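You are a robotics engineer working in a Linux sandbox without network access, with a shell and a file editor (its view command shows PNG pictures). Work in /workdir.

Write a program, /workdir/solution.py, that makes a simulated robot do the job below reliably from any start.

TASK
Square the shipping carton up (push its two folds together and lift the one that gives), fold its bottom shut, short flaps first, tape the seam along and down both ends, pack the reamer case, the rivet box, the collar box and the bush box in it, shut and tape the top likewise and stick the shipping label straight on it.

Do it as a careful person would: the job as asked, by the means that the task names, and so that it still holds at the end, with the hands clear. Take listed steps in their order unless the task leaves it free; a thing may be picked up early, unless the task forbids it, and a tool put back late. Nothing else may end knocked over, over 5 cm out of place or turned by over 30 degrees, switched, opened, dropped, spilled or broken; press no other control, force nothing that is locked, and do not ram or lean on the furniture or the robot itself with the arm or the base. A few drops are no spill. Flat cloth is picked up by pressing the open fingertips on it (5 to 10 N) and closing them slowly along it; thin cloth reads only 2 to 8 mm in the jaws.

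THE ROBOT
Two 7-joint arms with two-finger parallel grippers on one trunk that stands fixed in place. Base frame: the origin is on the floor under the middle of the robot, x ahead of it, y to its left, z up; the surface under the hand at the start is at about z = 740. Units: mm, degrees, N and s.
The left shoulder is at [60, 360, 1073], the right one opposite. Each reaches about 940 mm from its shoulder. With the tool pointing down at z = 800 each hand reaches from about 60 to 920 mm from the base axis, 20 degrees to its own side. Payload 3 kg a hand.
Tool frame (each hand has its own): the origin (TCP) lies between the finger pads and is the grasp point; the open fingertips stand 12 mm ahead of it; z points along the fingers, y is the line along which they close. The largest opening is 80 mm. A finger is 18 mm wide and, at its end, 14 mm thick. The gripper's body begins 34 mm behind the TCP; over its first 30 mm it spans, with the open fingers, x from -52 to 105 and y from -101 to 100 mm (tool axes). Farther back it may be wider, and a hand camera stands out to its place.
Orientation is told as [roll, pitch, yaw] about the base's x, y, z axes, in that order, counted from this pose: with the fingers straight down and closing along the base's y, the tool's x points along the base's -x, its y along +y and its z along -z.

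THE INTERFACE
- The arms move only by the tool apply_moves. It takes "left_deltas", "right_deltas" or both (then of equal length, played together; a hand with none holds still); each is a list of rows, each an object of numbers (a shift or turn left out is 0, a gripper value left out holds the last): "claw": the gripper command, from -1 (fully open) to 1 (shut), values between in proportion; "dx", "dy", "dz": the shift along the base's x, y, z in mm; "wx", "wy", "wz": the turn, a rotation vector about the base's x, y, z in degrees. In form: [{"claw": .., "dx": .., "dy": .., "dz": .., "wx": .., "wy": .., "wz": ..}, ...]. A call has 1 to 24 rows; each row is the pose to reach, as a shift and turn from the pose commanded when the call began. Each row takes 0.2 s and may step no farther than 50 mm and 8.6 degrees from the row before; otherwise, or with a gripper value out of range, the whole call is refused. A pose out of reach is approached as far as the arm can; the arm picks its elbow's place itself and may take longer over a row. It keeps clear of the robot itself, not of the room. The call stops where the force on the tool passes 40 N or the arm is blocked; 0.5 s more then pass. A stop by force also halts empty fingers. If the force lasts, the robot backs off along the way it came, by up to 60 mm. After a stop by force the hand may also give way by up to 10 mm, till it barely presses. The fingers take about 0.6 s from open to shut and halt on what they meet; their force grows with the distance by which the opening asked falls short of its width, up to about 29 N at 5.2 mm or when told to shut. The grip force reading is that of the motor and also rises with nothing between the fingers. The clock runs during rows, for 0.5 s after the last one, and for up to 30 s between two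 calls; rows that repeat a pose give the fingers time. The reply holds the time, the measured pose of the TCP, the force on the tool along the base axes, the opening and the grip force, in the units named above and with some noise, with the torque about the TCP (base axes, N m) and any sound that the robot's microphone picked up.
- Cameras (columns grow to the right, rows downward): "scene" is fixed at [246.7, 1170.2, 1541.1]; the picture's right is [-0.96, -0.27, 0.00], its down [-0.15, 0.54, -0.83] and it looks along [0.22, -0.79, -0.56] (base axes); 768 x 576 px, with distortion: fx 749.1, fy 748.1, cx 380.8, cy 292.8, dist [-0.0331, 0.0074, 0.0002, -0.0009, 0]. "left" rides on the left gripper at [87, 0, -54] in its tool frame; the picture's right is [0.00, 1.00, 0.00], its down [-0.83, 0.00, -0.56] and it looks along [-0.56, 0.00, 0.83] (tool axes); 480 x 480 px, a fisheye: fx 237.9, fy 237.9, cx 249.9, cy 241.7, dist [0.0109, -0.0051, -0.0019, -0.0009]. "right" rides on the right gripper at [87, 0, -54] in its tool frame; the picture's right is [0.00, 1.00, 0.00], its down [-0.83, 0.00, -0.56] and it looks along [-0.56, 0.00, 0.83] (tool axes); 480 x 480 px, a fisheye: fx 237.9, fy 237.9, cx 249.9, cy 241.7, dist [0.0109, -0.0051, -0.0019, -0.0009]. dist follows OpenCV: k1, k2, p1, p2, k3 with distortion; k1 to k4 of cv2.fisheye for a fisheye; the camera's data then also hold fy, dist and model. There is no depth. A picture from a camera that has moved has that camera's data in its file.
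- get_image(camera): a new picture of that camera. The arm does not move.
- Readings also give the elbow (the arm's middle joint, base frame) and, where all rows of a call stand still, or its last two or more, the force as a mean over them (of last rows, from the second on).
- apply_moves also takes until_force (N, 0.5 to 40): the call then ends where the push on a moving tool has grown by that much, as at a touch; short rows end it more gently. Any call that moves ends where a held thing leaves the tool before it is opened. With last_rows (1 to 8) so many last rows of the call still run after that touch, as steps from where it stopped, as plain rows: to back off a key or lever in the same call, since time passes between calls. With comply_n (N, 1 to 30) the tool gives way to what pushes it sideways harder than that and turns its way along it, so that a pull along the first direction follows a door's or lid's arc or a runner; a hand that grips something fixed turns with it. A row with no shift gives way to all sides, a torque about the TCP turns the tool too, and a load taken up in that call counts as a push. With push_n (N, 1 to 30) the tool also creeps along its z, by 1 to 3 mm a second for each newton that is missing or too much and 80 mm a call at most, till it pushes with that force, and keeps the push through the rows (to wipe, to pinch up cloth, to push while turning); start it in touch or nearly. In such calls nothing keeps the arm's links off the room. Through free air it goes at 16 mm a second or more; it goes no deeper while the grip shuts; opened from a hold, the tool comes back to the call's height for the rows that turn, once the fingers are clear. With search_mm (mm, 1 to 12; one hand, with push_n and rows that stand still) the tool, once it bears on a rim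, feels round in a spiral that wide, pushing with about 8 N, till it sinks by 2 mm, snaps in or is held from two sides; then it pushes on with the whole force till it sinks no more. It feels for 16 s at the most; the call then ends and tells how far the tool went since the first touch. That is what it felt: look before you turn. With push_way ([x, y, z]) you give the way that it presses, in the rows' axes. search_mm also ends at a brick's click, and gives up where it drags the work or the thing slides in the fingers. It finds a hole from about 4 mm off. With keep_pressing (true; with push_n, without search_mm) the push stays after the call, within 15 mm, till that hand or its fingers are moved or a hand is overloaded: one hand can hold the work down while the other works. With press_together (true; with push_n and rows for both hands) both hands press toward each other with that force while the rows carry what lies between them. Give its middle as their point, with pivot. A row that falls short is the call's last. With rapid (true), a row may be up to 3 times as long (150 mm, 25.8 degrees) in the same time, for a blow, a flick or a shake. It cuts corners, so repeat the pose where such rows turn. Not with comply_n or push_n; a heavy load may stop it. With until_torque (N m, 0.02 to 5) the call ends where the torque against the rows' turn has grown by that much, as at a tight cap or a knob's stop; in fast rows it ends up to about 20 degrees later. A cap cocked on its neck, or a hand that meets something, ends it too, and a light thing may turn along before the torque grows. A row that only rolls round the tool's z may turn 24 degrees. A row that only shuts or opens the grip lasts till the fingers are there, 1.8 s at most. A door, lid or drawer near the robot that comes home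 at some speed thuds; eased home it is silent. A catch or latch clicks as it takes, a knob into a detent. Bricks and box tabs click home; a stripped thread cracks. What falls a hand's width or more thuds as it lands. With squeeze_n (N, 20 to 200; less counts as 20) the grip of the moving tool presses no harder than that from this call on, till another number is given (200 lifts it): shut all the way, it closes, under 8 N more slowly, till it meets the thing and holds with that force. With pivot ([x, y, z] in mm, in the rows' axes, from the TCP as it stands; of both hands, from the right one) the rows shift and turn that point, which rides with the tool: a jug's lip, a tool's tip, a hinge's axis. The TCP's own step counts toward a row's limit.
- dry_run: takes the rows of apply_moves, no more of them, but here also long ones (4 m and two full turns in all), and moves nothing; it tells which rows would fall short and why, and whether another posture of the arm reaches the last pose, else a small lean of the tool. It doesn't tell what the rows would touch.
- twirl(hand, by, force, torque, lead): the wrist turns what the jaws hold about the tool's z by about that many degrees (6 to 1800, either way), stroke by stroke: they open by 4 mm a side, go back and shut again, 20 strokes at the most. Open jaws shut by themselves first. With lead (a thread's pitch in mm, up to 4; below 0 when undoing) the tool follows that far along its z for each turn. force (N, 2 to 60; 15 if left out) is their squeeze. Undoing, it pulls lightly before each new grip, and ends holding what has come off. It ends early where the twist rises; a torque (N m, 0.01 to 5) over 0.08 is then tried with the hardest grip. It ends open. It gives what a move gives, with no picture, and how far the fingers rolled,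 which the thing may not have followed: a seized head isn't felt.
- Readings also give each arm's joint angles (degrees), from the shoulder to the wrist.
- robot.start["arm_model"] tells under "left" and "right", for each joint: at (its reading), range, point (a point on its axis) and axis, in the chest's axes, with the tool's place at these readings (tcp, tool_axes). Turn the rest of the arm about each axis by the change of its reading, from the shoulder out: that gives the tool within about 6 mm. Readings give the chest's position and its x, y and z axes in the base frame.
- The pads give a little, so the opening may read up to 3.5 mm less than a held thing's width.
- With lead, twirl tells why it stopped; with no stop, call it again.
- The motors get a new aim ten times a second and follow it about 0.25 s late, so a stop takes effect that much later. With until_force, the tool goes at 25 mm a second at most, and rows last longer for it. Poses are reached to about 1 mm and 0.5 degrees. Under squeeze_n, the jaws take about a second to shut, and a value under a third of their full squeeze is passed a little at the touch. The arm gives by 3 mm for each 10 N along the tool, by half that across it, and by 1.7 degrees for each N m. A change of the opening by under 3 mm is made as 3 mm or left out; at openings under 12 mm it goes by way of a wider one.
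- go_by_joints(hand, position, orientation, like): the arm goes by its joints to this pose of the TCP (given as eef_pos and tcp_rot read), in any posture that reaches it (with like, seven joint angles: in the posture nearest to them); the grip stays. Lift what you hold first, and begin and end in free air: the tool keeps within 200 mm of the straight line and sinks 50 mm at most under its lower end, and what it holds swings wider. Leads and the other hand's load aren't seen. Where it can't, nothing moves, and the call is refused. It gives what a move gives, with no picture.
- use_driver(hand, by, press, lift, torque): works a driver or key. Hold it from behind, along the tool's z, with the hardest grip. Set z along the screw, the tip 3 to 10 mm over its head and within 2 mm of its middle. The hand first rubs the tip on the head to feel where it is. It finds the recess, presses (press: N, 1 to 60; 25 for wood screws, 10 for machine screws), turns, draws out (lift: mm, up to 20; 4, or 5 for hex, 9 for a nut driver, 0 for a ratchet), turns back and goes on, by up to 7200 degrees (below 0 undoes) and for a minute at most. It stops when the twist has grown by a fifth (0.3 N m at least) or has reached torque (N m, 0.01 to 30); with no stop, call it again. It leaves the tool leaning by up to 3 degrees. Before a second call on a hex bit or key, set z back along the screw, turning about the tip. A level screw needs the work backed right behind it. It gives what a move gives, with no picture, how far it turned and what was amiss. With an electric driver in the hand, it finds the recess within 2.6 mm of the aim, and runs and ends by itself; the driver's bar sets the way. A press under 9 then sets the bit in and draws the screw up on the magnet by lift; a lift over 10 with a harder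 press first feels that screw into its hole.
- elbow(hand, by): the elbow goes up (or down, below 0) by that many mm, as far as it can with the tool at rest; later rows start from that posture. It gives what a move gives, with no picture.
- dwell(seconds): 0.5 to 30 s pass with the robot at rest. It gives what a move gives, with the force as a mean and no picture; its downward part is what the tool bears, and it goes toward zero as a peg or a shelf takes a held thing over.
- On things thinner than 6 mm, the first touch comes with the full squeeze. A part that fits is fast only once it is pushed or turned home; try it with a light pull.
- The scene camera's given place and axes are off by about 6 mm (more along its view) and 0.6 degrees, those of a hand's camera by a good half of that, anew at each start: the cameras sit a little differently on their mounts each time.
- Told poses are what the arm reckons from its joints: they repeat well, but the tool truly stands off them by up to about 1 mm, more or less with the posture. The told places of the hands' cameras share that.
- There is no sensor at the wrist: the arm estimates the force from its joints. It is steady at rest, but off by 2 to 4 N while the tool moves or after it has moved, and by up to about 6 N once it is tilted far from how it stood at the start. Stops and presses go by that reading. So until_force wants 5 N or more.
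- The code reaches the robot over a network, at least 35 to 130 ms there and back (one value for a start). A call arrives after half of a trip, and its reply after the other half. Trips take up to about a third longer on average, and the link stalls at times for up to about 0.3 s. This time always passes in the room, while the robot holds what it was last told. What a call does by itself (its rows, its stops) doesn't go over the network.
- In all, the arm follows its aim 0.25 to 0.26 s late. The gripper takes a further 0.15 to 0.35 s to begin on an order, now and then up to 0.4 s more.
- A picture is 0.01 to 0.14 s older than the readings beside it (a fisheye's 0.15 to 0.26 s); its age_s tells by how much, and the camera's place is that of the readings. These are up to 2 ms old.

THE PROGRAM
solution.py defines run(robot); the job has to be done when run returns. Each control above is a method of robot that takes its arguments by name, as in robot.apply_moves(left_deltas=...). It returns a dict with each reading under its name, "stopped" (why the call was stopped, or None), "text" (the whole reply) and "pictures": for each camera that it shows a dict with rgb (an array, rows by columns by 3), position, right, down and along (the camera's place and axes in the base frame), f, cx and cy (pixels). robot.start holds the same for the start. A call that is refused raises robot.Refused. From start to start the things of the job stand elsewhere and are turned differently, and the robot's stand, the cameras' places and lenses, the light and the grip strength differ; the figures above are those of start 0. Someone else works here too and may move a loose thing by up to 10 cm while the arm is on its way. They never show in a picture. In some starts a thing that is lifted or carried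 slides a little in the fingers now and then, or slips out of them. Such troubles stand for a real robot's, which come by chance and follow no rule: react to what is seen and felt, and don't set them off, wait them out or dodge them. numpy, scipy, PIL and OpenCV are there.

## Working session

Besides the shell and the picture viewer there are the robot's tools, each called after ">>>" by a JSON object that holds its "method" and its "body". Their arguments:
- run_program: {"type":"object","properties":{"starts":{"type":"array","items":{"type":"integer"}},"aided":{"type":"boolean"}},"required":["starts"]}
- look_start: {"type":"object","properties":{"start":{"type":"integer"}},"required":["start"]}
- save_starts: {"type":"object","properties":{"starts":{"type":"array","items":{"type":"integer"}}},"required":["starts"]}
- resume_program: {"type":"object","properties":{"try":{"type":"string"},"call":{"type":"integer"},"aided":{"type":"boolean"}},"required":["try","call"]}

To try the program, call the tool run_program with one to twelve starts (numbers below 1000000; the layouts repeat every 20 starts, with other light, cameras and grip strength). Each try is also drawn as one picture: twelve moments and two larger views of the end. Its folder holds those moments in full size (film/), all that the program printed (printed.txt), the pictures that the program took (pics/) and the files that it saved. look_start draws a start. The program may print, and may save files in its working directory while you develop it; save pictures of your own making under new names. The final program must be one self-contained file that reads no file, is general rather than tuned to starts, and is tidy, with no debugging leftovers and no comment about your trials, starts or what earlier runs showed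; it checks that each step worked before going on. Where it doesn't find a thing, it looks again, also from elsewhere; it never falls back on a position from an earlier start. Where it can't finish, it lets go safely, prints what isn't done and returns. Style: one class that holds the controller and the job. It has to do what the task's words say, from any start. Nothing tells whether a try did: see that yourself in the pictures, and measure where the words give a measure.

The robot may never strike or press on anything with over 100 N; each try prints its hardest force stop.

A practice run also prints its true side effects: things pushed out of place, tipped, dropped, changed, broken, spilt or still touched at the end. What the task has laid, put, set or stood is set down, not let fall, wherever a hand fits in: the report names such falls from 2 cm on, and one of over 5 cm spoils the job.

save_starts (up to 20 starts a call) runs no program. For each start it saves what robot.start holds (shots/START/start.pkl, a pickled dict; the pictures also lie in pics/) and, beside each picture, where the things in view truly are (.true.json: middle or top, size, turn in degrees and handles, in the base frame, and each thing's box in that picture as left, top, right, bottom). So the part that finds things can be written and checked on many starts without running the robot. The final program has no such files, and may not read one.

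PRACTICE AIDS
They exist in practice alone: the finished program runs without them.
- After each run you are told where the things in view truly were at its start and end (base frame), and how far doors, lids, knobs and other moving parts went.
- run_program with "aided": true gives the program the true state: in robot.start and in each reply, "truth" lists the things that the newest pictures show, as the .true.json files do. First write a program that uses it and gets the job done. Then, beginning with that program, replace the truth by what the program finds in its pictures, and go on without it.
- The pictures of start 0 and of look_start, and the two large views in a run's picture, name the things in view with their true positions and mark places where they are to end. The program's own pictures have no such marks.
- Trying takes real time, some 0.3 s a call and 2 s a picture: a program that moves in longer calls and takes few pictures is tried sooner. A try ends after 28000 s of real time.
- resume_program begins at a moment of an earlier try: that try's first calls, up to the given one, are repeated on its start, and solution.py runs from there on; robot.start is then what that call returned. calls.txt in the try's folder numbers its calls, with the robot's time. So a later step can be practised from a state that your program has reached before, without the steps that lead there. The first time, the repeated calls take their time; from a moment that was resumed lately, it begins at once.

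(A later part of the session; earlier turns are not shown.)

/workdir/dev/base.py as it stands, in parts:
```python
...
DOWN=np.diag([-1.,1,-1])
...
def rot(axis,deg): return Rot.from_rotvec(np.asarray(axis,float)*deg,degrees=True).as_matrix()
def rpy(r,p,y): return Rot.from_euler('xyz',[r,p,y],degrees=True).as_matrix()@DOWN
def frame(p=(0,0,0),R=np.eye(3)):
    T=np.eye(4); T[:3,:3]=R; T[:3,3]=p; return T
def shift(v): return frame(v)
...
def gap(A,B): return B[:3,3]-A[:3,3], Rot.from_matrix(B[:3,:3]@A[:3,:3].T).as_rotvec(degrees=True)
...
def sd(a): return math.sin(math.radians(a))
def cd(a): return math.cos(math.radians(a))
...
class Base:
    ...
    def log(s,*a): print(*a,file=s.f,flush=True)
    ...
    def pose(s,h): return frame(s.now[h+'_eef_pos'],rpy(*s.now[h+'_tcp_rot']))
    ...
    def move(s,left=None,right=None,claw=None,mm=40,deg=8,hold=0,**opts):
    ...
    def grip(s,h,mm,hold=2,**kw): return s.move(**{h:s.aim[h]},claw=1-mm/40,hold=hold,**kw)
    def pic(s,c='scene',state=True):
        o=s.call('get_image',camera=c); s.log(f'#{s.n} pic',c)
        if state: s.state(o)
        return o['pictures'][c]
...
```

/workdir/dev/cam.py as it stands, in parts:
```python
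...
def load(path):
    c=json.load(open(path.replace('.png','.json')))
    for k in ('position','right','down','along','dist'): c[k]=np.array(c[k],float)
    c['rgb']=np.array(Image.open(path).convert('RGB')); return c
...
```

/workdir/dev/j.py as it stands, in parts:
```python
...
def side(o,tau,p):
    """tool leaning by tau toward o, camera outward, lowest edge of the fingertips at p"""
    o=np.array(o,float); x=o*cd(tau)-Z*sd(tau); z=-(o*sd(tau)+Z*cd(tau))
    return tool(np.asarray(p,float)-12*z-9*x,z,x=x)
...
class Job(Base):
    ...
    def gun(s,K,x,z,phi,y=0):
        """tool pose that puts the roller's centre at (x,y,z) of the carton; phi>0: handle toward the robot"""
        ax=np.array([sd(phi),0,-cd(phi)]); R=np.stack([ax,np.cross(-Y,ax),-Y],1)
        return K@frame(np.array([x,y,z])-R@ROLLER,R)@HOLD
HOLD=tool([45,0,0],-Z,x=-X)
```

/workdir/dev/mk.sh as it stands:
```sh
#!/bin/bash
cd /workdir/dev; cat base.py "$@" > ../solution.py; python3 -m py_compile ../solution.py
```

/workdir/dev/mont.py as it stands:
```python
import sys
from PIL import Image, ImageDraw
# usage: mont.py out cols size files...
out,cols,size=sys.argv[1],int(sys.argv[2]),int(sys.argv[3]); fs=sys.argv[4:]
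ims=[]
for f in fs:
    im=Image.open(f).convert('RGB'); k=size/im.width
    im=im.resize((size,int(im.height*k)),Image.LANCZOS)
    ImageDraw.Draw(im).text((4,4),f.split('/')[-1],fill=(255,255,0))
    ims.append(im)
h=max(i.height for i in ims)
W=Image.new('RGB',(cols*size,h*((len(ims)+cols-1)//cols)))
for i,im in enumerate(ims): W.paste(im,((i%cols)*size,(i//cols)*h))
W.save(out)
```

```bash
cd /workdir; ./lg 029;  python3 dev/mont.py /tmp/m.png 4 400 $(ls runs/029_start16/pics/*.png | tail -n 10)
```

```text
#1 t=176.7 (2.2s) R [629 -24 1112] [-88 80 -178] F[2.7, -0.2, 0.4] o22.1 heard: rip
#2 t=178.5 (3.2s) R [604 -24 1112] [-88 80 -178] F[1.1, -0.2, -1.3] o21.9 heard: rip
#3 t=180.9 (3.7s) L [532 98 1011] [1 -50 -91] F[0.0, -0.1, 1.9] o60.0 
 Bb=90.1 Bw=92.5 carton [515.0, 53.0, 866.0] yaw -180.0 tilt 90 fbf=90.0 ftf=2.7 gun [612.0, -23.0, 1061.0] 178.0 90 lbf=89.8 lw=87.5 rbf=89.8 rw=87.5
 Bb=90.1 Bw=92.5 carton [515.0, 53.0, 866.0] yaw -180.0 tilt 90 fbf=90.0 ftf=2.7 gun [612.0, -23.0, 1061.0] 177.0 90 lbf=89.8 ltf=0.0 lw=87.5 rbf=89.8 rtf=0.1 rw=87.5
#6 t=182.3 (1.7s) L [512 34 951] [0 -50 -90] F[0.1, 0.8, 1.3] o60.0 
#7 t=184.1 (2.3s) L [513 34 933] [0 -50 -90] F[-2.1, 0.3, 10.6] o60.3 
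 Bb=90.0 Bt=1.3 Bw=92.5 carton [515.0, 53.0, 866.0] yaw -180.0 tilt 90 fbf=90.0 ftf=2.5 gun [612.0, -24.0, 1061.0] 177.0 90 lbf=89.7 ltf=0.0 lw=87.5 rbf=89.7 rtf=0.1 rw=87.5
#9 t=188.2 (7.2s) L [513 34 933] [0 -50 -90] F[-1.9, 0.2, 10.9] o60.2 R [507 -24 1120] [-78 90 -168] F[2.7, -0.9, 0.3] o21.9 heard: rip, rip
 Bb=90.0 Bt=1.3 Bw=92.5 carton [515.0, 53.0, 866.0] yaw -180.0 tilt 90 fbf=90.0 ftf=2.5 gun [523.0, -24.0, 1072.0] 118.0 91 lbf=89.7 ltf=0.0 lw=87.5 rbf=89.7 rtf=0.1 rw=87.5
 Bb=90.0 Bw=92.5 carton [515.0, 53.0, 866.0] yaw -180.0 tilt 90 fbf=90.0 ftf=2.5 gun [523.0, -24.0, 1072.0] 115.0 91 lbf=89.7 ltf=0.0 lw=87.5 rbf=89.7 rtf=0.1 rw=87.5
#12 t=193.7 (10.5s) L [513 33 933] [0 -50 -90] F[-1.5, 0.5, 10.6] o60.2 R [374 -24 1120] [89 70 -1] F[1.6, 0.1, -2.2] o21.9 heard: rip, rip, rip
 Bb=90.1 Bw=92.6 carton [515.0, 53.0, 866.0] yaw -180.0 tilt 90 fbf=90.1 ftf=2.4 gun [407.0, -24.0, 1081.0] 1.0 90 lbf=89.8 ltf=0.0 lw=87.4 rbf=89.8 rtf=0.1 rw=87.4
 Bb=90.1 Bw=92.6 carton [515.0, 53.0, 866.0] yaw -180.0 tilt 90 fbf=90.1 ftf=2.4 gun [407.0, -24.0, 1081.0] 1.0 91 lbf=89.8 ltf=0.0 lw=87.4 rbf=89.8 rw=87.4
#15 t=199.3 (10.6s) L [513 33 933] [0 -50 -90] F[-1.3, 0.4, 10.8] o60.2 R [271 -24 1072] [90 39 0] F[1.8, 0.4, -5.7] o21.9 
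#16 t=202.1 (4.8s) L [513 34 933] [0 -50 -90] F[-1.3, 0.6, 10.7] o60.0 R [237 -24 1032] [90 25 0] F[-1.5, 1.2, -2.5] o21.9 
 Bb=90.0 Bw=92.6 carton [515.0, 53.0, 866.0] yaw -180.0 tilt 90 fbf=90.0 ftf=2.4 gun [288.0, -23.0, 1027.0] 1.0 90 lbf=89.7 ltf=0.0 lw=87.4 rbf=89.7 rw=87.4
 q [5 12 23 133 79 39 -129] [89 -43 -52 174 122 43 -58]
#18 t=205.2 (4.4s) L [514 34 934] [0 -50 -90] F[0.9, -1.2, 10.7] o59.7 R [238 -24 973] [90 25 0] F[1.3, 0.3, -6.1] o21.9 heard: rip
 Bb=90.0 Bw=92.5 carton [517.0, 55.0, 866.0] yaw -177.0 tilt 90 fbf=90.0 ftf=1.5 gun [288.0, -24.0, 968.0] 0.0 90 lbf=89.7 lw=87.5 rbf=89.7 rtf=0.1 rw=87.5
 Bb=90.0 Bw=92.5 carton [517.0, 55.0, 866.0] yaw -177.0 tilt 90 fbf=90.0 ftf=1.5 gun [288.0, -24.0, 968.0] 0.0 90 lbf=89.7 lw=87.5 rbf=89.7 rtf=0.1 rw=87.5
 q [5 12 23 133 79 39 -129] [99 -26 -66 173 121 61 -63]
```

View /tmp/m.png

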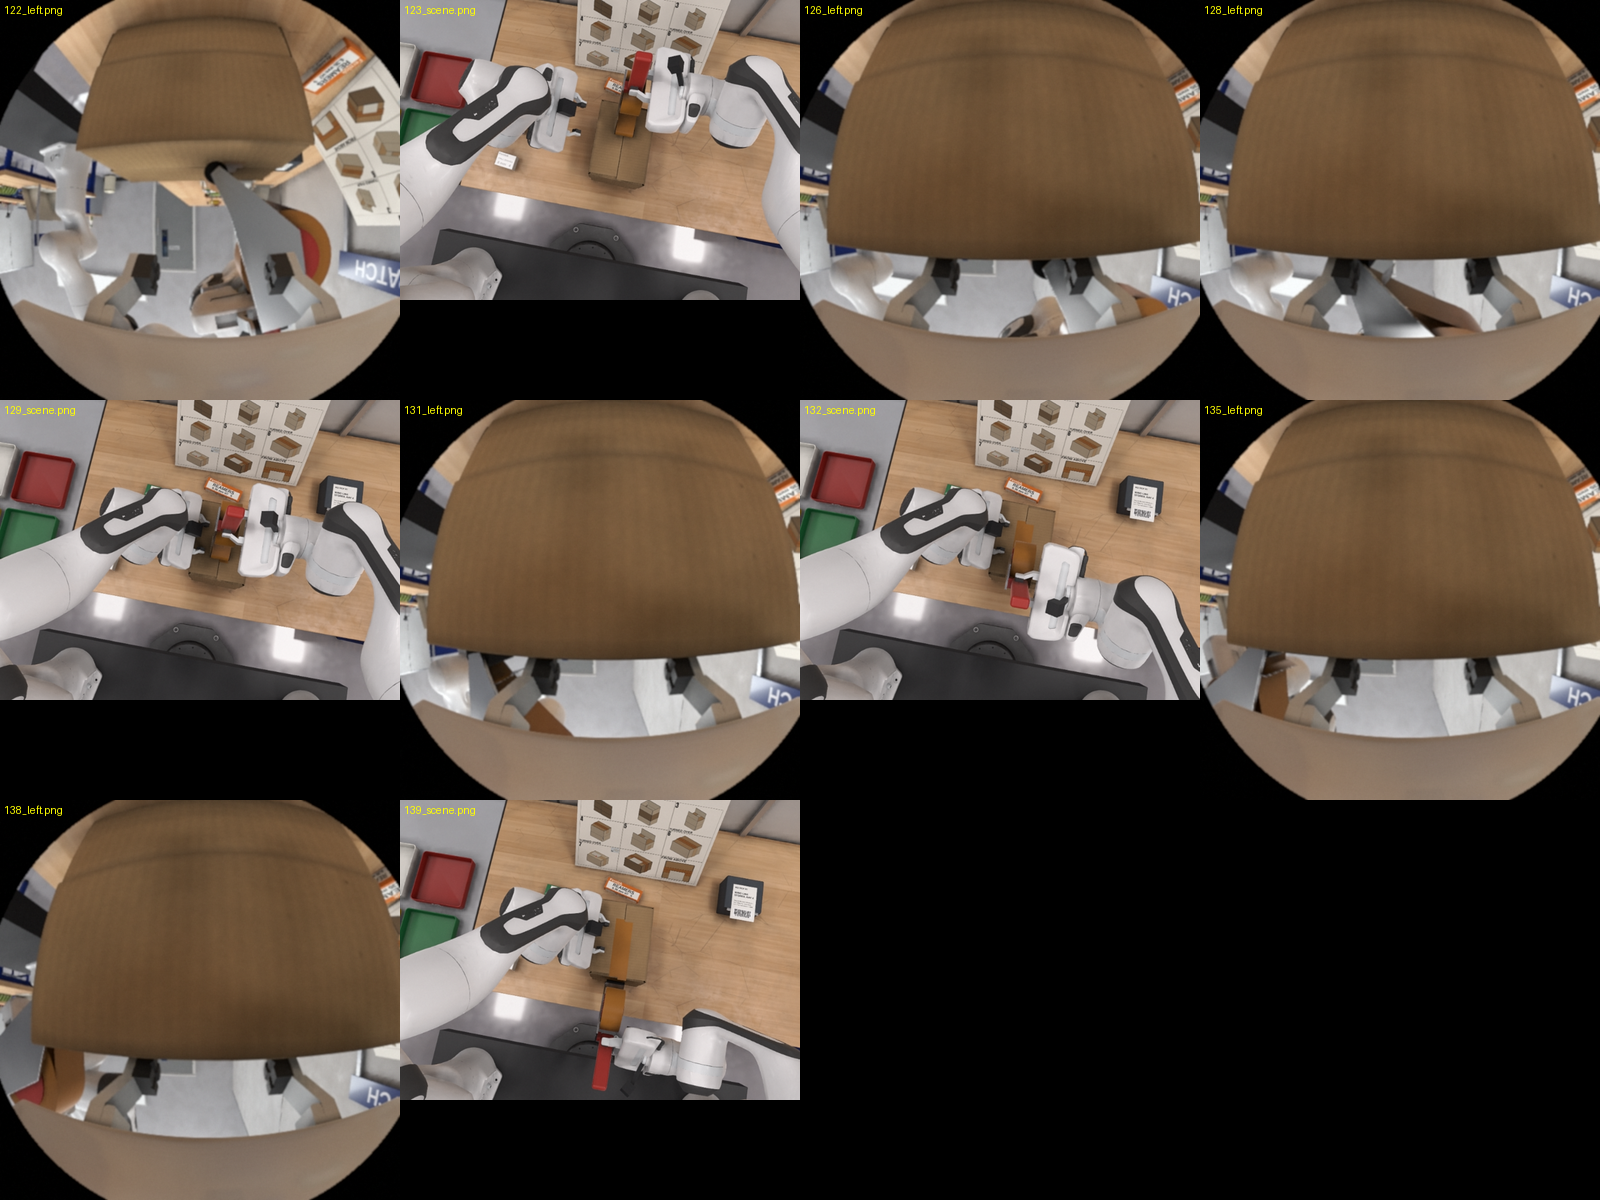

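```bash
cd /workdir; python3 -c "
from PIL import Image
d='runs/029_start16/pics/'
a=Image.open(d+'139_scene.png').crop((320,180,540,460)).resize((660,840),Image.BICUBIC).point(lambda v:int(255*(v/255)**.7))
b=Image.open('runs/029_start16/film.png').crop((0,600,1280,1000))
W=Image.new('RGB',(1500,840)); W.paste(a,(0,0)); W.paste(b.crop((50,0,590,400)).resize((840,622)),(660,0)); W.save('/tmp/m.png')"; ls runs/029_start16/film
```

```text
00_141s.png
01_150s.png
02_161s.png
03_170s.png
04_176s.png
05_181s.png
06_181s.png
07_188s.png
08_194s.png
09_205s.png
10_205s.png
11_205s.png
```

View /tmp/m.png

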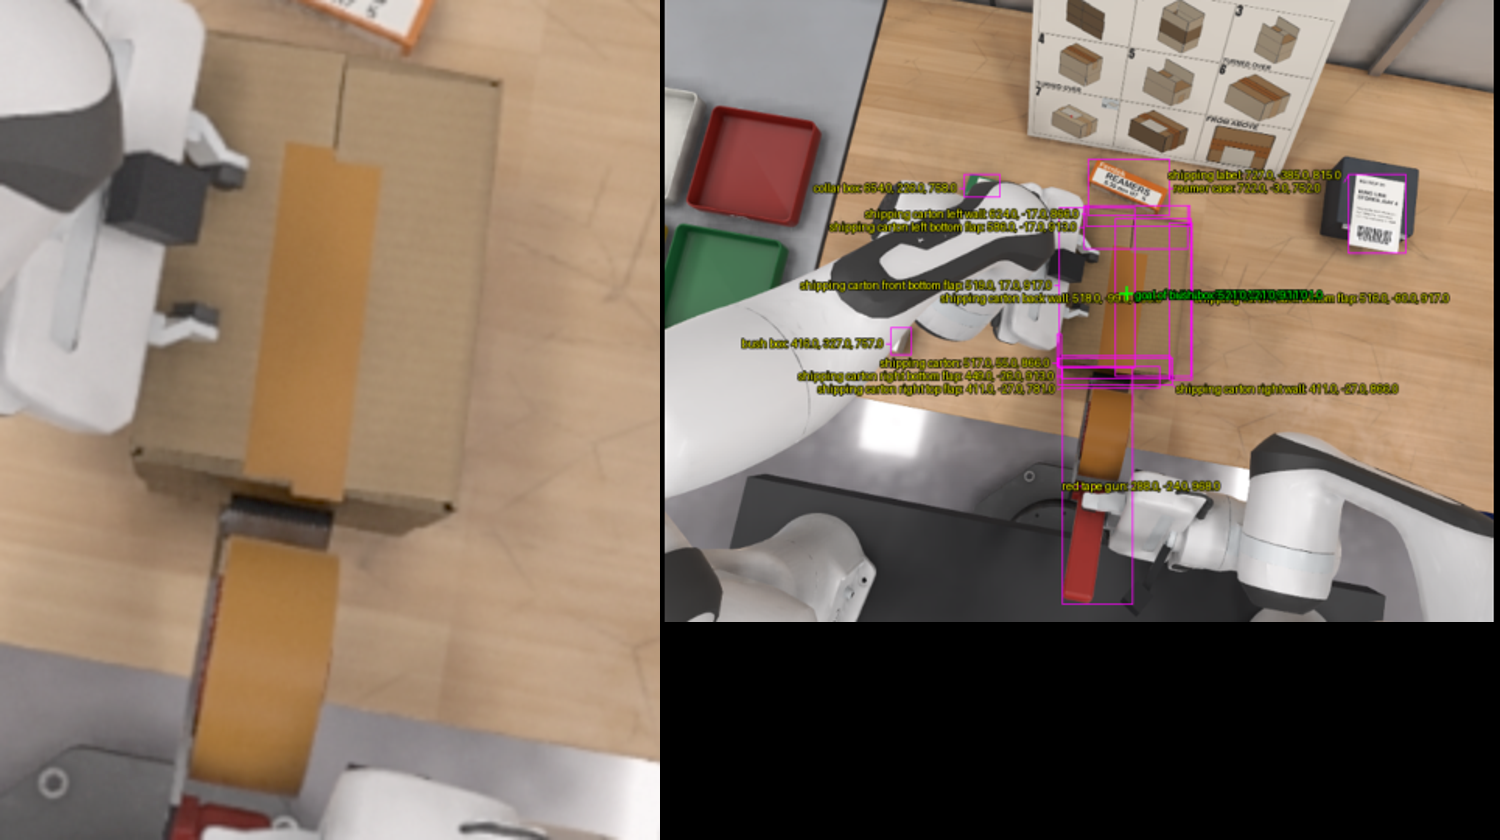

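```bash
cd /workdir/dev; cat > t.py <<'EOF'
@guard
def run(s):
    K=frame([512.3,-24,866]); s.aim['left']=K@side(Y,50,[0,55,49]); s.aim['left']=s.pose('left')
    for p in(55,47,42,37):
        s.move(right=s.gun(K,-116,-5,p),deg=3,hold=1)
    for x in(-122,-130,-145,-170):
        s.move(right=s.gun(K,x,-5,37),mm=5,hold=1)
    s.pic('scene')
    s.move(right=[s.gun(K,-160,100,30),s.gun(K,150,100,-10)]); s.pic('scene')
    K=frame([517.5,-21,866],rot(Z,2))
    s.move(right=s.gun(K,135,-5,-10))
    for x in(118,115,112,109):
        s.move(right=s.gun(K,x,-5,-10),mm=5,hold=2)
    s.move(right=s.gun(K,109,25,-10),mm=6,hold=1); s.pic('scene')
    s.move(right=s.gun(K,140,25,-10),mm=6,hold=1); s.pic('scene')
EOF
./mk.sh j.py t.py; tail -3 ../runs/029_start16/calls.txt
```

```text
110 205.2 s apply_moves
111 205.3 s get_image
112 205.4 s get_image
```

>>> {"method": "resume_program", "body": {"try": "029_start16", "call": 112, "aided": true}}

```text
start 16: the program ran to its end; ended at 231 s after 20 calls; force stops 0; side effects: stores carton front bottom is still touched; tape gun is still touched; picture: runs/030_start16/film.png
truly, at the start (base frame, mm): shipping carton middle [502.0, -30.0, 742.0], turned -90.0 degrees; reamer case middle [722.0, -3.0, 752.0], turned -104.0 degrees; shipping carton inside top [457.0, -30.0, 818.0], turned -90.0 degrees; rivet box middle [564.0, 312.0, 758.0], turned -18.0 degrees; collar box middle [654.0, 226.0, 758.0], turned -5.0 degrees; bush box middle [416.0, 327.0, 757.0], turned -97.0 degrees; shipping label middle [727.0, -385.0, 815.0], turned -90.0 degrees; shipping carton back top flap middle [591.0, -180.0, 751.0], turned to 0.0 degrees (shut 90.0, open 0.0); label feeder middle [753.0, -385.0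, 777.0], turned -90.0 degrees; shipping carton back wall middle [502.0, -180.0, 751.0], turned to 178.0 degrees (shut 90.0, open 0.0); red tray middle [647.0, 600.0, 757.0], turned -90.0 degrees; red tape gun middle [511.0, -475.0, 769.0], turned 0.0 degrees; green tray middle [442.0, 603.0, 757.0], turned -90.0 degrees; shipping carton back bottom flap middle [413.0, -180.0, 751.0], turned to 0.0 degrees (shut 90.0, open 0.0); shipping carton front top flap middle [591.0, -30.0, 742.0], turned to 0.0 degrees (shut 90.0, open 0.0); leaflet middle [881.0, -35.0, 873.0], turned -90.0 degrees
truly, at the end (base frame, mm): shipping carton middle [517.0, 55.0, 866.0], turned -177.0 degrees; reamer case middle [722.0, -3.0, 752.0], turned -104.0 degrees; shipping carton inside top [520.0, -22.0, 911.0], turned -177.0 degrees; rivet box middle [564.0, 312.0, 758.0], turned -18.0 degrees; collar box middle [654.0, 226.0, 758.0], turned -5.0 degrees; bush box middle [416.0, 327.0, 757.0], turned -97.0 degrees; shipping label middle [727.0, -385.0, 815.0], turned -90.0 degrees; shipping carton front bottom flap middle [518.0, 17.0, 917.0], turned to 90.0 degrees (shut 90.0, open 0.0); red tape gun middle [733.0, -14.0, 1022.0], turned -177.0 degrees; shipping carton right bottom flap middle [448.0, -27.0, 913.0], turned to 89.7 degrees (shut 90.0, open 0.0); shipping carton left bottom flap middle [586.0, -17.0, 913.0], turned to 89.7 degrees (shut 90.0, open 0.0); shipping carton back bottom flap middle [515.0, -61.0, 917.0], turned to 89.8 degrees (shut 90.0, open 0.0); shipping carton right wall middle [410.0, -27.0, 866.0], turned to 87.5 degrees (shut 90.0, open 0.0); shipping carton left wall middle [624.0, -17.0, 866.0], turned to 87.5 degrees (shut 90.0, open 0.0);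 shipping carton back wall middle [517.0, -99.0, 866.0], turned to 92.5 degrees (shut 90.0, open 0.0); shipping carton front top flap middle [517.0, 54.0, 778.0], turned to 1.2 degrees (shut 90.0, open 0.0)
truly, parts that move: shipping carton back top flap turns from 90 (shut) to 0 (open) degrees: 0 at the start, 0 to 0 on the way, 0 at the end; shipping carton back wall turns from 90 (shut) to 0 (open) degrees: 178 at the start, 92.5 to 178 on the way, 92.5 at the end; shipping carton back bottom flap turns from 90 (shut) to 0 (open) degrees: 0 at the start, 0 to 90.3 on the way, 89.8 at the end; shipping carton front top flap turns from 90 (shut) to 0 (open) degrees: 0 at the start, 0 to 2.7 on the way, 1.2 at the end; shipping carton right bottom flap turns from 90 (shut) to 0 (open) degrees: 89.7 at the start, 89.7 to 90 on the way, 89.7 at the end; shipping carton front bottom flap turns from 90 (shut) to 0 (open) degrees: 90 at the start, 90 to 90.2 on the way, 90 at the end; shipping carton right wall turns from 90 (shut) to 0 (open) degrees: 87.5 at the start, 87.4 to 87.5 on the way, 87.5 at the end; shipping carton left bottom flap turns from 90 (shut) to 0 (open) degrees: 89.7 at the start, 89.7 to 90 on the way, 89.7 at the end
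```

```bash
cd /workdir; ./lg 030 200
```

```text
#1 t=207.1 (2.5s) R [260 -24 998] [90 35 0] F[0.2, -0.3, -5.6] o21.9 
#2 t=208.5 (2.1s) R [280 -24 1015] [90 43 0] F[1.2, 0.7, -6.0] o21.9 
#3 t=209.8 (2.0s) R [293 -24 1025] [90 48 0] F[0.8, 0.0, -6.2] o21.9 
#4 t=211.0 (1.8s) R [307 -24 1034] [90 53 0] F[-2.3, -1.0, -5.7] o21.9 heard: snap
#5 t=212.2 (2.0s) R [303 -25 1034] [90 53 0] F[1.1, 0.7, -5.8] o21.9 
#6 t=213.4 (1.8s) R [295 -24 1034] [90 53 0] F[0.6, -0.7, -6.5] o21.9 
#7 t=214.8 (2.2s) R [280 -24 1034] [90 53 0] F[0.6, -0.8, -5.8] o21.9 
#8 t=216.7 (3.5s) R [255 -25 1034] [90 53 0] F[1.6, 0.2, -5.5] o21.9 
 Bb=89.9 Bw=92.5 carton [517.0, 55.0, 866.0] yaw -177.0 tilt 90 fbf=90.0 ftf=1.3 gun [298.0, -25.0, 1005.0] 0.0 90 lbf=89.7 lw=87.5 rbf=89.7 rtf=0.1 rw=87.5
#10 t=220.4 (6.4s) R [729 -24 1147] [-90 81 -180] F[0.3, -0.1, -5.7] o21.9 
 Bb=89.9 Bw=92.5 carton [517.0, 55.0, 866.0] yaw -177.0 tilt 90 fbf=90.0 ftf=1.4 gun [739.0, -24.0, 1097.0] -180.0 90 lbf=89.7 lw=87.5 rbf=89.7 rtf=0.1 rw=87.5
#12 t=221.7 (2.6s) R [719 -14 1043] [-91 80 -179] F[2.8, -0.5, -5.4] o21.9 
#13 t=223.5 (3.7s) R [702 -15 1043] [-90 80 -178] F[2.4, 0.6, -6.9] o21.9 
#14 t=224.7 (1.9s) R [700 -15 1043] [-90 81 -178] F[4.0, 0.6, -5.6] o22.1 
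#15 t=225.9 (1.7s) R [698 -15 1044] [-89 81 -178] F[5.1, -0.2, -5.8] o22.1 
#16 t=227.1 (1.7s) R [695 -16 1043] [-89 81 -177] F[5.8, 0.2, -5.4] o22.2 
#17 t=228.9 (2.4s) R [695 -16 1073] [-89 81 -177] F[5.3, -0.6, -5.2] o22.2 heard: rip
 Bb=89.8 Bw=92.5 carton [517.0, 55.0, 866.0] yaw -177.0 tilt 90 fbf=90.0 ftf=1.3 gun [706.0, -16.0, 1023.0] -176.0 90 lbf=89.7 lw=87.5 rbf=89.7 rtf=0.1 rw=87.5
#19 t=231.0 (3.0s) R [724 -14 1073] [-90 80 -178] F[0.7, 0.3, -5.2] o22.1 
 Bb=89.8 Bw=92.5 carton [517.0, 55.0, 866.0] yaw -177.0 tilt 90 fbf=90.0 ftf=1.2 gun [733.0, -14.0, 1022.0] -177.0 90 lbf=89.7 lw=87.5 rbf=89.7 rtf=0.1 rw=87.5
```

```bash
cd /workdir/dev; cat > t.py <<'EOF'
@guard
def run(s):
    K=frame([512.3,-24,866]); s.aim['left']=K@side([-sd(40),cd(40),0],30,[-50,0,47])
    def info():
        d,w=gap(s.aim['right'],s.pose('right')); s.log('     d',d,'w',np.round(w,2).tolist(),'M',s.now['right_torque'])
    s.move(left=s.aim['left']@np.eye(4),right=s.gun(K,130,12,-10),hold=3); info()
    for x in(120,118,116,114,112,110,108):
        s.move(right=s.gun(K,x,12,-10),hold=2); info()
        if s.now.get('heard'): break
    s.move(right=s.gun(K,x-1,-12,-10),mm=4,hold=1); info()
    s.move(right=s.gun(K,x-1,50,-10),mm=6,hold=1); info()
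    arc=lambda e,a,r: (e*(108+r*cd(a)),54+r*sd(a))
    s.move(right=[s.gun(K,*arc(1,a,r),p) for a,r,p in((20,5,-10),(45,7,-7),(70,8.5,-4),(90,9,0))],mm=4); info()
    s.move(right=s.gun(K,50,63,0),mm=8,hold=1); info()
    s.move(left=[shift([0,0,40])@s.aim['left'],K@side(Y,50,[0,70,110]),K@side(Y,50,[0,55,70])],claw=-1); s.move(left=K@side(Y,50,[0,55,45]),mm=5,hold=1)
    s.move(right=[s.gun(K,-40,63,12),s.gun(K,-106,63,25)],mm=10,left=s.aim['left']); info()
    s.move(right=[s.gun(K,*arc(-1,a,r),p) for a,r,p in((75,9,33),(55,8,42),(35,7,52),(15,5,58),(0,4,60))],mm=5,deg=5,left=s.aim['left']); info()
    for z in(35,15,-5):
        s.move(right=s.gun(K,-112,z,60),mm=5,left=s.aim['left']); info()
    s.move(right=s.gun(K,-116,-5,37),deg=4,hold=1); info()
    s.move(right=[s.gun(K,-150,-5,37),s.gun(K,-150,90,20)],mm=20); s.pic('scene')
    G=frame([417,-492,769])
    s.move(right=[s.gun(K,-50,100,0,-250),shift([0,0,200])@G@HOLD,shift([0,0,20])@G@HOLD],left=[K@side(Y,50,[0,60,90]),K@side(Y,0,[0,200,200])])
    s.move(right=G@HOLD,mm=4,hold=1); s.grip('right',56); s.move(right=shift([0,0,250])@G@HOLD); s.pic('scene')
    s.move(left=frame([330,-20,1000],DOWN)); s.pic('left')
    s.move(left=frame([500,250,1060],DOWN),right=[frame([620,-200,1060],rpy(0,0,90)),frame([670,-24,1000],rpy(0,0,150))]); s.pic('right')
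EOF
./mk.sh j.py t.py; sed -n 80,85p ../runs/028_start16/calls.txt
```

```text
80 162.3 s apply_moves
81 163.9 s apply_moves
82 164.1 s get_image
83 166.1 s apply_moves
84 166.2 s get_image
85 168.2 s apply_moves
```

>>> {"method": "resume_program", "body": {"try": "028_start16", "call": 83, "aided": true}}

```text
start 16: the program ran to its end; ended at 232 s after 32 calls; force stops 0; side effects: none; picture: runs/031_start16/film.png
truly, at the start (base frame, mm): shipping carton middle [502.0, -30.0, 742.0], turned -90.0 degrees; reamer case middle [722.0, -3.0, 752.0], turned -104.0 degrees; shipping carton inside top [457.0, -30.0, 818.0], turned -90.0 degrees; rivet box middle [564.0, 312.0, 758.0], turned -18.0 degrees; collar box middle [654.0, 226.0, 758.0], turned -5.0 degrees; bush box middle [416.0, 327.0, 757.0], turned -97.0 degrees; shipping label middle [727.0, -385.0, 815.0], turned -90.0 degrees; shipping carton back top flap middle [591.0, -180.0, 751.0], turned to 0.0 degrees (shut 90.0, open 0.0); label feeder middle [753.0, -385.0, 777.0], turned -90.0 degrees; shipping carton back wall middle [502.0, -180.0, 751.0], turned to 178.0 degrees (shut 90.0, open 0.0); red tray middle [647.0, 600.0, 757.0], turned -90.0 degrees; red tape gun middle [511.0, -475.0, 769.0], turned 0.0 degrees; green tray middle [442.0, 603.0, 757.0], turned -90.0 degrees; shipping carton back bottom flap middle [413.0, -180.0, 751.0], turned to 0.0 degrees (shut 90.0, open 0.0); shipping carton front top flap middle [591.0, -30.0, 742.0], turned to 0.0 degrees (shut 90.0, open 0.0); leaflet middle [881.0, -35.0, 873.0], turned -90.0 degrees
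truly, at the end (base frame, mm): shipping carton middle [523.0, 56.0, 866.0], turned -176.0 degrees; reamer case middle [722.0, -3.0, 752.0], turned -104.0 degrees; shipping carton inside top [529.0, -20.0, 911.0], turned -176.0 degrees; rivet box middle [564.0, 312.0, 758.0], turned -18.0 degrees; collar box middle [654.0, 226.0, 758.0], turned -5.0 degrees; bush box middle [416.0, 327.0, 757.0], turned -97.0 degrees; shipping label middle [727.0, -385.0, 815.0], turned -90.0 degrees; shipping carton left bottom flap middle [594.0, -14.0, 913.0], turned to 89.8 degrees (shut 90.0, open 0.0); shipping carton left wall middle [632.0, -13.0, 866.0], turned to 87.5 degrees (shut 90.0, open 0.0); shipping carton back bottom flap middle [525.0, -59.0, 917.0], turned to 90.0 degrees (shut 90.0, open 0.0); shipping carton front bottom flap middle [526.0, 18.0, 917.0], turned to 90.1 degrees (shut 90.0, open 0.0); shipping carton back wall middle [528.0, -97.0, 866.0], turned to 92.5 degrees (shut 90.0, open 0.0); shipping carton left top flap middle [632.0, -13.0, 782.0], turned to 0.0 degrees (shut 90.0, open 0.0); shipping carton right bottom flap middle [457.0, -27.0, 913.0], turned to 89.8 degrees (shut 90.0, open 0.0); leaflet middle [881.0, -35.0, 873.0], turned -90.0 degrees; shipping carton back top flap middle [528.0, -97.0, 778.0], turned to 1.1 degrees (shut 90.0, open 0.0)
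truly, parts that move: shipping carton back top flap turns from 90 (shut) to 0 (open) degrees: 0 at the start, 0 to 1.4 on the way, 1.1 at the end; shipping carton back wall turns from 90 (shut) to 0 (open) degrees: 178 at the start, 92.2 to 178 on the way, 92.5 at the end; shipping carton back bottom flap turns from 90 (shut) to 0 (open) degrees: 0 at the start, 0 to 90.1 on the way, 90 at the end; shipping carton front top flap turns from 90 (shut) to 0 (open) degrees: 0 at the start, 0 to 3 on the way, 2 at the end; shipping carton front bottom flap turns from 90 (shut) to 0 (open) degrees: 52.1 at the start, 52.1 to 90.1 on the way, 90.1 at the end; shipping carton right bottom flap turns from 90 (shut) to 0 (open) degrees: 88.6 at the start, 88.6 to 89.8 on the way, 89.8 at the end; shipping carton left bottom flap turns from 90 (shut) to 0 (open) degrees: 88.6 at the start, 88.6 to 89.8 on the way, 89.8 at the end; shipping carton right wall turns from 90 (shut) to 0 (open) degrees: 87.8 at the start, 87.4 to 87.8 on the way, 87.5 at the end
```

```bash
cd /workdir; grep -v pic runs/031_start16/log.txt | sed 's/M\[[^]]*\]//g; s/  */ /g; s/\[ /[/g' | cut -c1-220;  python3 dev/mont.py /tmp/m.png 2 700 $(ls runs/031_start16/pics/*.png | tail -n 4)
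```

```text
#1 t=167.5 (1.8s) L [464 -27 934] [0 -30 -50] F[0.7, 0.3, 8.4] o59.5 R [708 -25 1061] [-88 80 -178] F[1.4, -0.2, -5.4] o21.9 
 d [-0.5 -0.6 0.4] w [-0.27, -0.3, 0.02] M [0.33, -0.04, -0.06]
#2 t=168.7 (1.5s) R [698 -24 1060] [-89 80 -179] F[0.6, -0.1, -5.9] o21.9 
 d [-0.6 0.2 0.1] w [-0.19, -0.2, -0.08] M [0.51, -0.09, -0.04]
#3 t=169.9 (1.5s) R [697 -24 1060] [-89 81 -179] F[2.6, 0.4, -6.5] o21.9 
 d [-0.2 -0.3 0.3] w [-0.2, -0.6, -0.08] M [0.57, -0.2, -0.03]
#4 t=171.1 (2.0s) R [695 -24 1060] [-88 81 -178] F[4.2, 0.0, -6.2] o22.1 
 d [0.1 0.1 -0.3] w [-0.27, -1.0, -0.08] M [0.48, -0.47, -0.01]
#5 t=172.3 (1.5s) R [694 -24 1061] [-89 81 -179] F[4.4, 1.6, -6.0] o22.1 
 d [0.9 -0.5 0.4] w [-0.17, -1.3, -0.19] M [0.55, -0.59, -0.11]
#6 t=173.6 (1.6s) R [692 -24 1060] [-89 82 -179] F[4.7, 0.0, -5.5] o22.1 heard: rip
 d [1.1 -0.4 0.2] w [-0.19, -1.6, -0.18] M [0.54, -0.74, -0.17]
#7 t=175.8 (2.6s) R [691 -25 1037] [-89 82 -179] F[5.4, -0.6, -4.6] o22.1 
 d [1. -0.6 0.9] w [-0.21, -1.5, -0.18] M [0.26, -0.7, 0.3]
#8 t=178.8 (3.6s) R [690 -25 1099] [-88 81 -178] F[4.8, -0.2, -5.5] o22.1 
 d [0.1 -0.6 0.9] w [-0.26, -1.4, -0.18] M [0.45, -0.69, -0.35]
#9 t=182.2 (5.1s) R [654 -24 1120] [55 90 -35] F[1.8, 0.3, -4.1] o22.1 
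 d [-0.3 -0.2 -0.1] w [-0.0, -0.0, -0.0] M [0.47, -0.05, -0.03]
#10 t=184.6 (3.9s) R [596 -24 1121] [-35 90 -125] F[2.9, 1.0, 1.6] o21.9 heard: snap, rip, rip
 d [-0.4 -0.1 1.1] w [-0.0, 0.0, 0.0] M [0.36, 0.06, 0.17]
#11 t=187.2 (3.6s) L [513 34 954] [0 -50 -90] F[0.2, 0.9, 0.7] o79.8 
#12 t=189.0 (2.5s) L [513 34 933] [0 -50 -90] F[-2.1, 0.6, 16.7] o80.0 
#13 t=194.4 (8.7s) L [513 34 933] [0 -50 -90] F[-2.5, 0.3, 16.6] o80.0 R [366 -25 1118] [89 66 -1] F[1.8, 1.1, 0.7] o21.9 heard: rip, rip, rip, rip
#14 t=195.3 (1.9s) L [513 34 933] [0 -50 -90] F[-1.8, -0.1, 16.7] o80.0 R [355 -24 1117] [89 65 -1] F[1.6, -0.6, 0.9] o21.9 
 d [-1.2 -0.2 0.3] w [-0.25, -0.1, -0.26] M [0.25, -0.05, 0.23]
#15 t=200.7 (8.3s) L [513 34 933] [0 -50 -90] F[-0.9, 1.0, 15.5] o80.0 R [262 -24 1062] [90 36 0] F[-5.0, -0.2, 0.6] o22.1 
#16 t=202.3 (2.3s) L [514 34 933] [0 -50 -90] F[2.0, 0.3, 14.8] o79.8 R [249 -23 1046] [90 30 0] F[-10.3, 0.3, 5.2] o21.9 
 d [-3.3 0.6 1.2] w [-0.17, -0.1, -0.0] M [0.22, 0.04, 0.11]
#17 t=203.7 (2.0s) L [516 35 934] [0 -50 -90] F[6.6, 1.7, 14.9] o79.5 R [247 -23 1030] [90 28 1] F[-17.8, -0.3, 13.9] o23.0 
 d [-5.3 1.2 4.4] w [0.45, -1.6, 0.46] M [0.41, -0.75, 0.09]
#18 t=205.1 (1.7s) L [515 34 934] [0 -50 -90] F[3.3, 0.5, 15.1] o79.5 R [252 -25 1005] [90 30 0] F[0.8, 0.6, -6.1] o23.0 
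 d [-0.4 -0.6 -0.8] w [-0.0, 0.4, 0.0] M [0.56, 0.22, 0.07]
#19 t=206.6 (2.4s) L [515 34 933] [0 -50 -90] F[2.7, 0.3, 15.8] o79.5 R [252 -25 986] [90 30 0] F[0.7, -0.2, -4.9] o23.0 
 d [-0.1 -0.6 0.3] w [0.17, -0.2, 0.0] M [0.4, 0.06, -0.01]
#20 t=208.6 (2.6s) R [308 -24 1035] [90 52 0] F[1.3, 0.4, -6.3] o22.9 
 d [-0.7 -0.2 0.7] w [-0.0, -0.6, -0.3] M [0.39, 0.09, -0.05]
#21 t=211.2 (4.1s) R [328 -25 1148] [90 70 0] F[0.8, 0.6, -5.3] o22.1 
 Bb=90.0 Bw=92.5 carton [524.0, 56.0, 866.0] yaw -176.0 tilt 90 fbf=90.1 ftf=1.9 gun [360.0, -26.0, 1108.0] -2.0 89 lbf=89.8 lw=87.5 rbf=89.8 rtf=0.1 rw=87.5
#23 t=216.8 (6.7s) L [512 166 1081] [0 0 -90] F[-0.1, -1.2, -0.5] o79.8 R [461 -493 933] [0 0 0] F[-1.0, -0.4, -3.4] o22.1 heard: snap
#24 t=218.2 (1.8s) L [513 166 1081] [0 0 -90] F[0.9, -1.0, 0.5] o79.8 R [462 -492 791] [0 -1 0] F[-1.1, 0.7, -1.2] o22.1 
#25 t=220.0 (1.9s) R [462 -492 770] [0 -1 0] F[-1.1, 0.7, -2.0] o22.1 
#26 t=221.6 (1.0s) R [462 -493 769] [0 0 0] F[-1.0, -0.4, -0.7] o56.0 
#27 t=223.6 (1.3s) R [461 -492 1020] [0 0 0] F[-1.0, 0.4, -1.3] o56.0 
 Bb=90.0 Bw=92.5 carton [523.0, 56.0, 866.0] yaw -176.0 tilt 90 fbf=90.1 ftf=2.0 gun [511.0, -475.0, 769.0] 0.0 0 lbf=89.8 lw=87.5 rbf=89.8 rtf=0.1 rw=87.5
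#29 t=226.8 (1.7s) L [331 -21 1003] [0 0 0] F[-0.1, -0.2, 0.1] o79.8 
 Bb=90.0 Bw=92.5 carton [523.0, 56.0, 866.0] yaw -176.0 tilt 90 fbf=90.1 ftf=2.0 gun [511.0, -475.0, 769.0] 0.0 0 lbf=89.8 rbf=89.8 rtf=0.1 rw=87.5
#31 t=231.5 (2.6s) L [500 249 1063] [0 0 0] F[1.1, -1.3, -0.5] o79.8 R [669 -24 1000] [0 0 150] F[-0.4, 0.0, -0.2] o56.0 
 Bb=90.0 Bt=1.1 Bw=92.5 carton [523.0, 56.0, 866.0] yaw -176.0 tilt 90 fbf=90.1 lbf=89.8 ltf=0.0 lw=87.5 rbf=89.8
```

View /tmp/m.png

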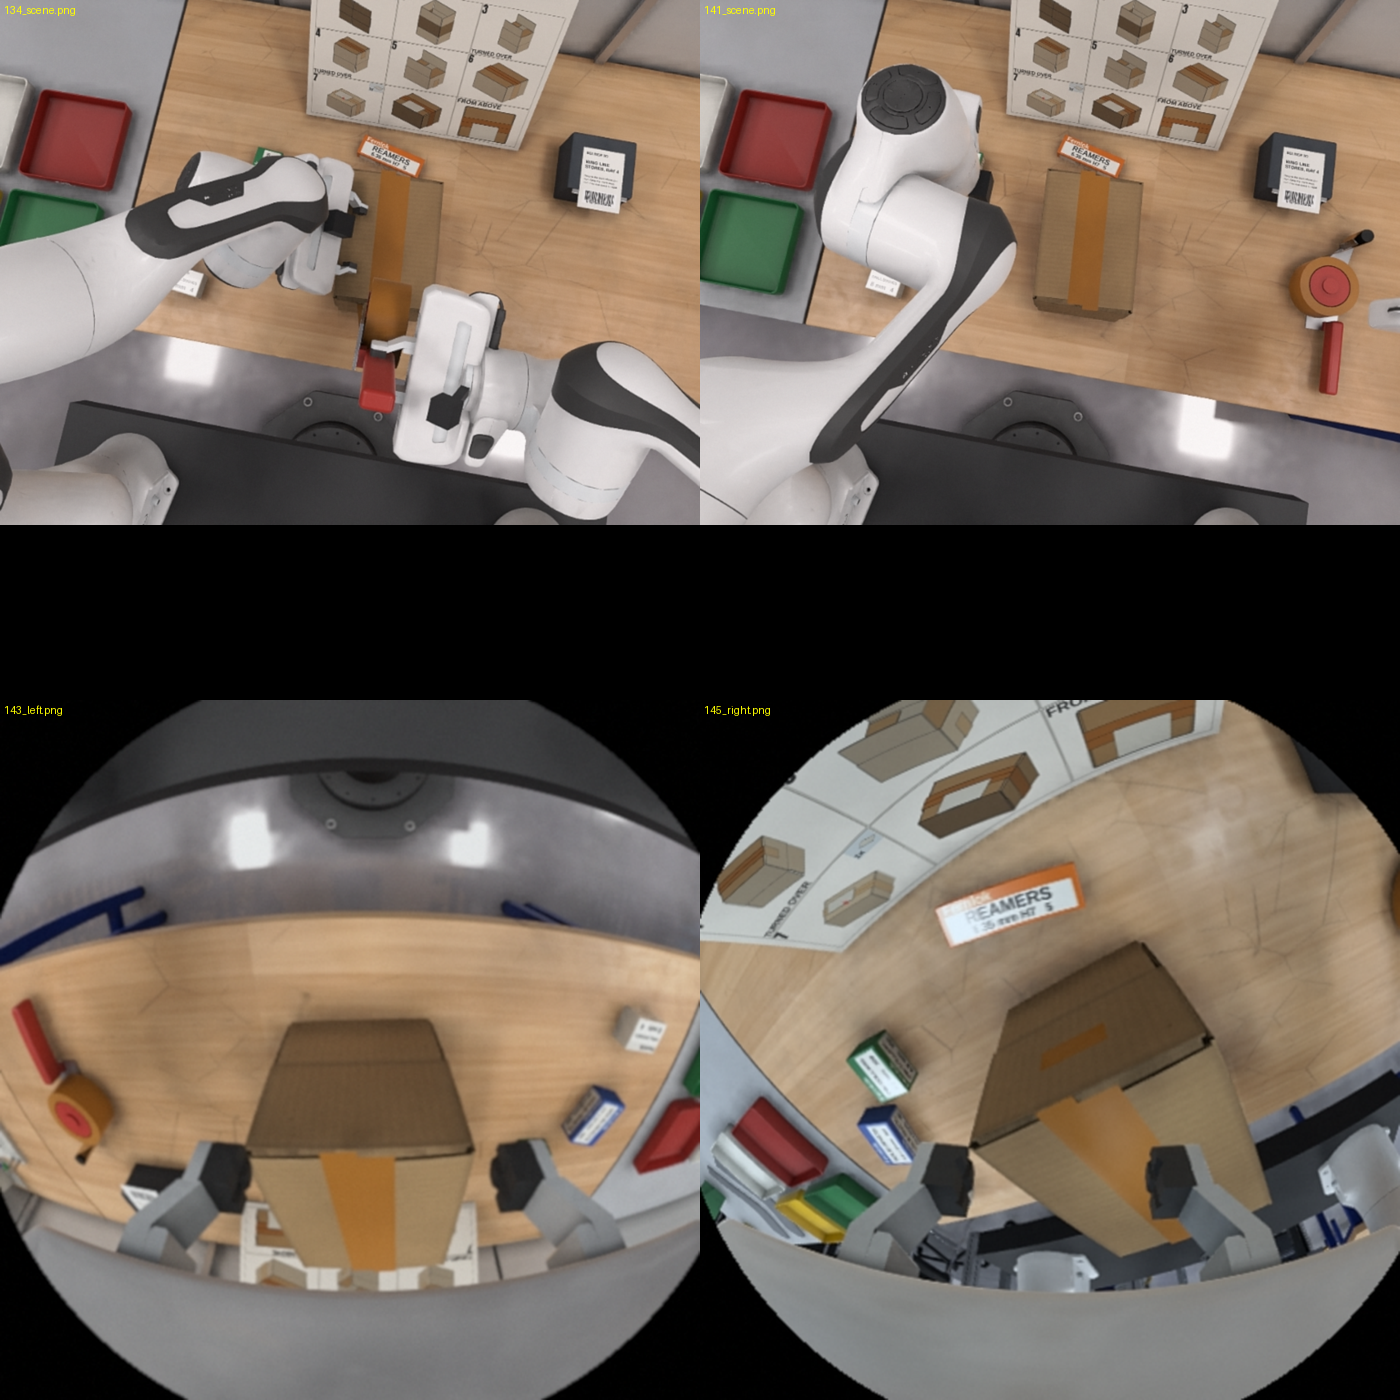

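```bash
cd /workdir; grep -E "^#(4|5|7|10) " runs/024_start16/log.txt | cut -c1-150; python3 -c "
import json,glob,numpy as np
for i in range(20):
    T={}
    for f in glob.glob(f'shots/{i}/pics/*.true.json'):
        for t in json.load(open(f))['things']: T[t['name']]=t
    g=lambda n:(tuple(int(v) for v in T[n]['centre'][:2])+(int(T[n]['yaw']),)) if n in T else None
    L=T.get('leaflet')
    print(i,'leaf',g('leaflet'),'base',int(L['centre'][0]-96) if L else None,'cart',g('shipping carton'),'gun',g('red tape gun'),'lab',g('shipping label'),'| rm',g('reamer case'),'rv',g('rivet box'),'co',g('collar box'),'bu',g('bush box'))
" | sed 's/, /,/g'
```

```text
#4 t=8.3 (2.5s) R [ 462 -492  769] [0 0 0] F[-2.0, 0.7, -0.7] M[-0.23, -0.17, 0.04] o21.9 
#5 t=10.7 (3.2s) R [ 462 -492  799] [0 0 0] F[-0.4, 0.1, -6.0] M[-0.02, 0.49, -0.24] o21.9 
#7 t=13.2 (3.0s) R [ 462 -492  919] [0 0 0] F[-0.4, 0.5, -5.1] M[-0.06, 0.35, -0.18] o21.9 
#10 t=18.6 (8.8s) R [ 594 -250 1041] [ 52  90 -38] F[1.4, -0.1, -6.0] M[0.35, 0.09, 0.03] o21.9 
0 leaf None base None cart (502,198,-80) gun (553,-261,18) lab (786,-208,-75) | rm (762,32,-178) rv (483,490,35) co (728,250,88) bu (656,422,131)
1 leaf None base None cart (405,57,-107) gun None lab (756,-206,-83) | rm (430,303,146) rv (280,281,-52) co (592,346,5) bu (379,450,-23)
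2 leaf None base None cart (438,-53,-66) gun (511,-447,14) lab (730,-368,-97) | rm (593,319,-127) rv (438,159,101) co (526,186,-107) bu (456,360,-80)
3 leaf (781,15,-90) base 685 cart (402,20,-90) gun None lab (627,-335,-90) | rm (592,120,67) rv (389,286,-100) co (243,345,-82) bu (592,274,96)
4 leaf None base None cart (429,-42,-76) gun None lab (696,-331,-95) | rm (604,289,-170) rv (383,137,111) co (507,164,-145) bu (408,261,104)
5 leaf None base None cart (549,-183,-81) gun (576,-500,-15) lab (818,-415,-89) | rm (434,62,56) rv (572,-14,167) co (620,143,136) bu (455,328,78)
6 leaf None base None cart (427,-86,-88) gun (461,-475,0) lab (677,-385,-90) | rm (657,74,139) rv (408,181,128) co (636,186,132) bu (507,168,-17)
7 leaf None base None cart (502,-80,-90) gun None lab (727,-435,-90) | rm (702,-23,146) rv (405,109,-73) co (447,309,67) bu (603,248,-77)
8 leaf (780,52,-88) base 684 cart (409,-21,-1) gun None lab (677,-275,-101) | rm (549,213,46) rv (367,171,75) co (485,438,-164) bu (439,277,-52)
9 leaf None base None cart (475,-37,-83) gun (502,-456,-20) lab (795,-364,-70) | rm (626,129,-179) rv (529,349,178) co (534,244,-62) bu (415,234,104)
10 leaf None base None cart None gun None lab (730,-305,-105) | rm (553,458,-26) rv (421,272,112) co (565,241,65) bu (425,373,178)
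11 leaf None base None cart (616,-34,-63) gun (554,-508,-13) lab (801,-379,-80) | rm (616,282,-1) rv (434,351,-25) co (737,242,79) bu (646,155,-19)
12 leaf None base None cart (587,-151,-110) gun None lab (737,-414,-69) | rm (460,307,17) rv (497,197,-6) co (673,75,141) bu (352,-13,5)
13 leaf None base None cart (522,33,-101) gun None lab (685,-335,-115) | rm (537,205,18) rv (309,338,-95) co (494,333,39) bu (392,192,166)
14 leaf (734,62,-91) base 638 cart (377,-59,-89) gun (412,-432,13) lab (651,-352,-121) | rm (457,288,-137) rv (578,226,-101) co (308,158,-179) bu (329,259,126)
15 leaf (781,15,-90) base 685 cart (402,20,-90) gun None lab (627,-335,-90) | rm (606,31,-27) rv (355,185,-12) co (431,399,-66) bu (553,153,5)
16 leaf (881,-35,-90) base 785 cart (502,-30,-90) gun (511,-475,0) lab (727,-385,-90) | rm (722,-3,-104) rv (564,312,-18) co (654,226,-5) bu (416,327,-97)
17 leaf (739,-42,-92) base 643 cart (488,-132,-110) gun (392,-500,7) lab (672,-452,-80) | rm (564,84,-72) rv (341,49,167) co (389,264,-48) bu (541,223,17)
18 leaf None base None cart (414,-50,-104) gun (391,-455,-4) lab (646,-398,-59) | rm (625,-40,-93) rv (544,151,-99) co (365,202,81) bu (469,248,-94)
19 leaf (800,27,-98) base 704 cart (424,18,-74) gun (442,-398,-5) lab (698,-368,-98) | rm (582,239,-124) rv (332,197,-38) co (526,371,-50) bu (339,395,139)
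```

```bash
cd /workdir/dev; cat > t.py <<'EOF'
@guard
def run(s):
    K=frame([512.3,-24,866]); s.aim['left']=K@side([-sd(40),cd(40),0],30,[-50,0,50])
    def info():
        d,w=gap(s.aim['right'],s.pose('right')); s.log('     d',d,'w',np.round(w,2).tolist(),'M',s.now['right_torque'])
    s.move(left=K@side([-sd(40),cd(40),0],30,[-50,0,43]),right=s.gun(K,130,-2,-10),hold=3); info()
    for x in(116,112,108,104,100,96,92,88):
        s.move(right=s.gun(K,x,-2,-10),hold=2); info()
        if s.now['right_opening']>24: break
    s.pic('right'); x+=6
    for z in(10,22,34,44):
        s.move(right=s.gun(K,x,z,-10),mm=6); info()
    s.move(right=s.gun(K,130,44,-10),hold=3); info(); s.pic('right')
    s.move(left=K@side(Y,0,[0,200,200]))
    s.move(left=frame([670,70,1000],rpy(0,0,-140)),right=s.gun(K,100,100,0,-300)); s.pic('left')
EOF
./mk.sh j.py t.py
```

```text
(no output)
```

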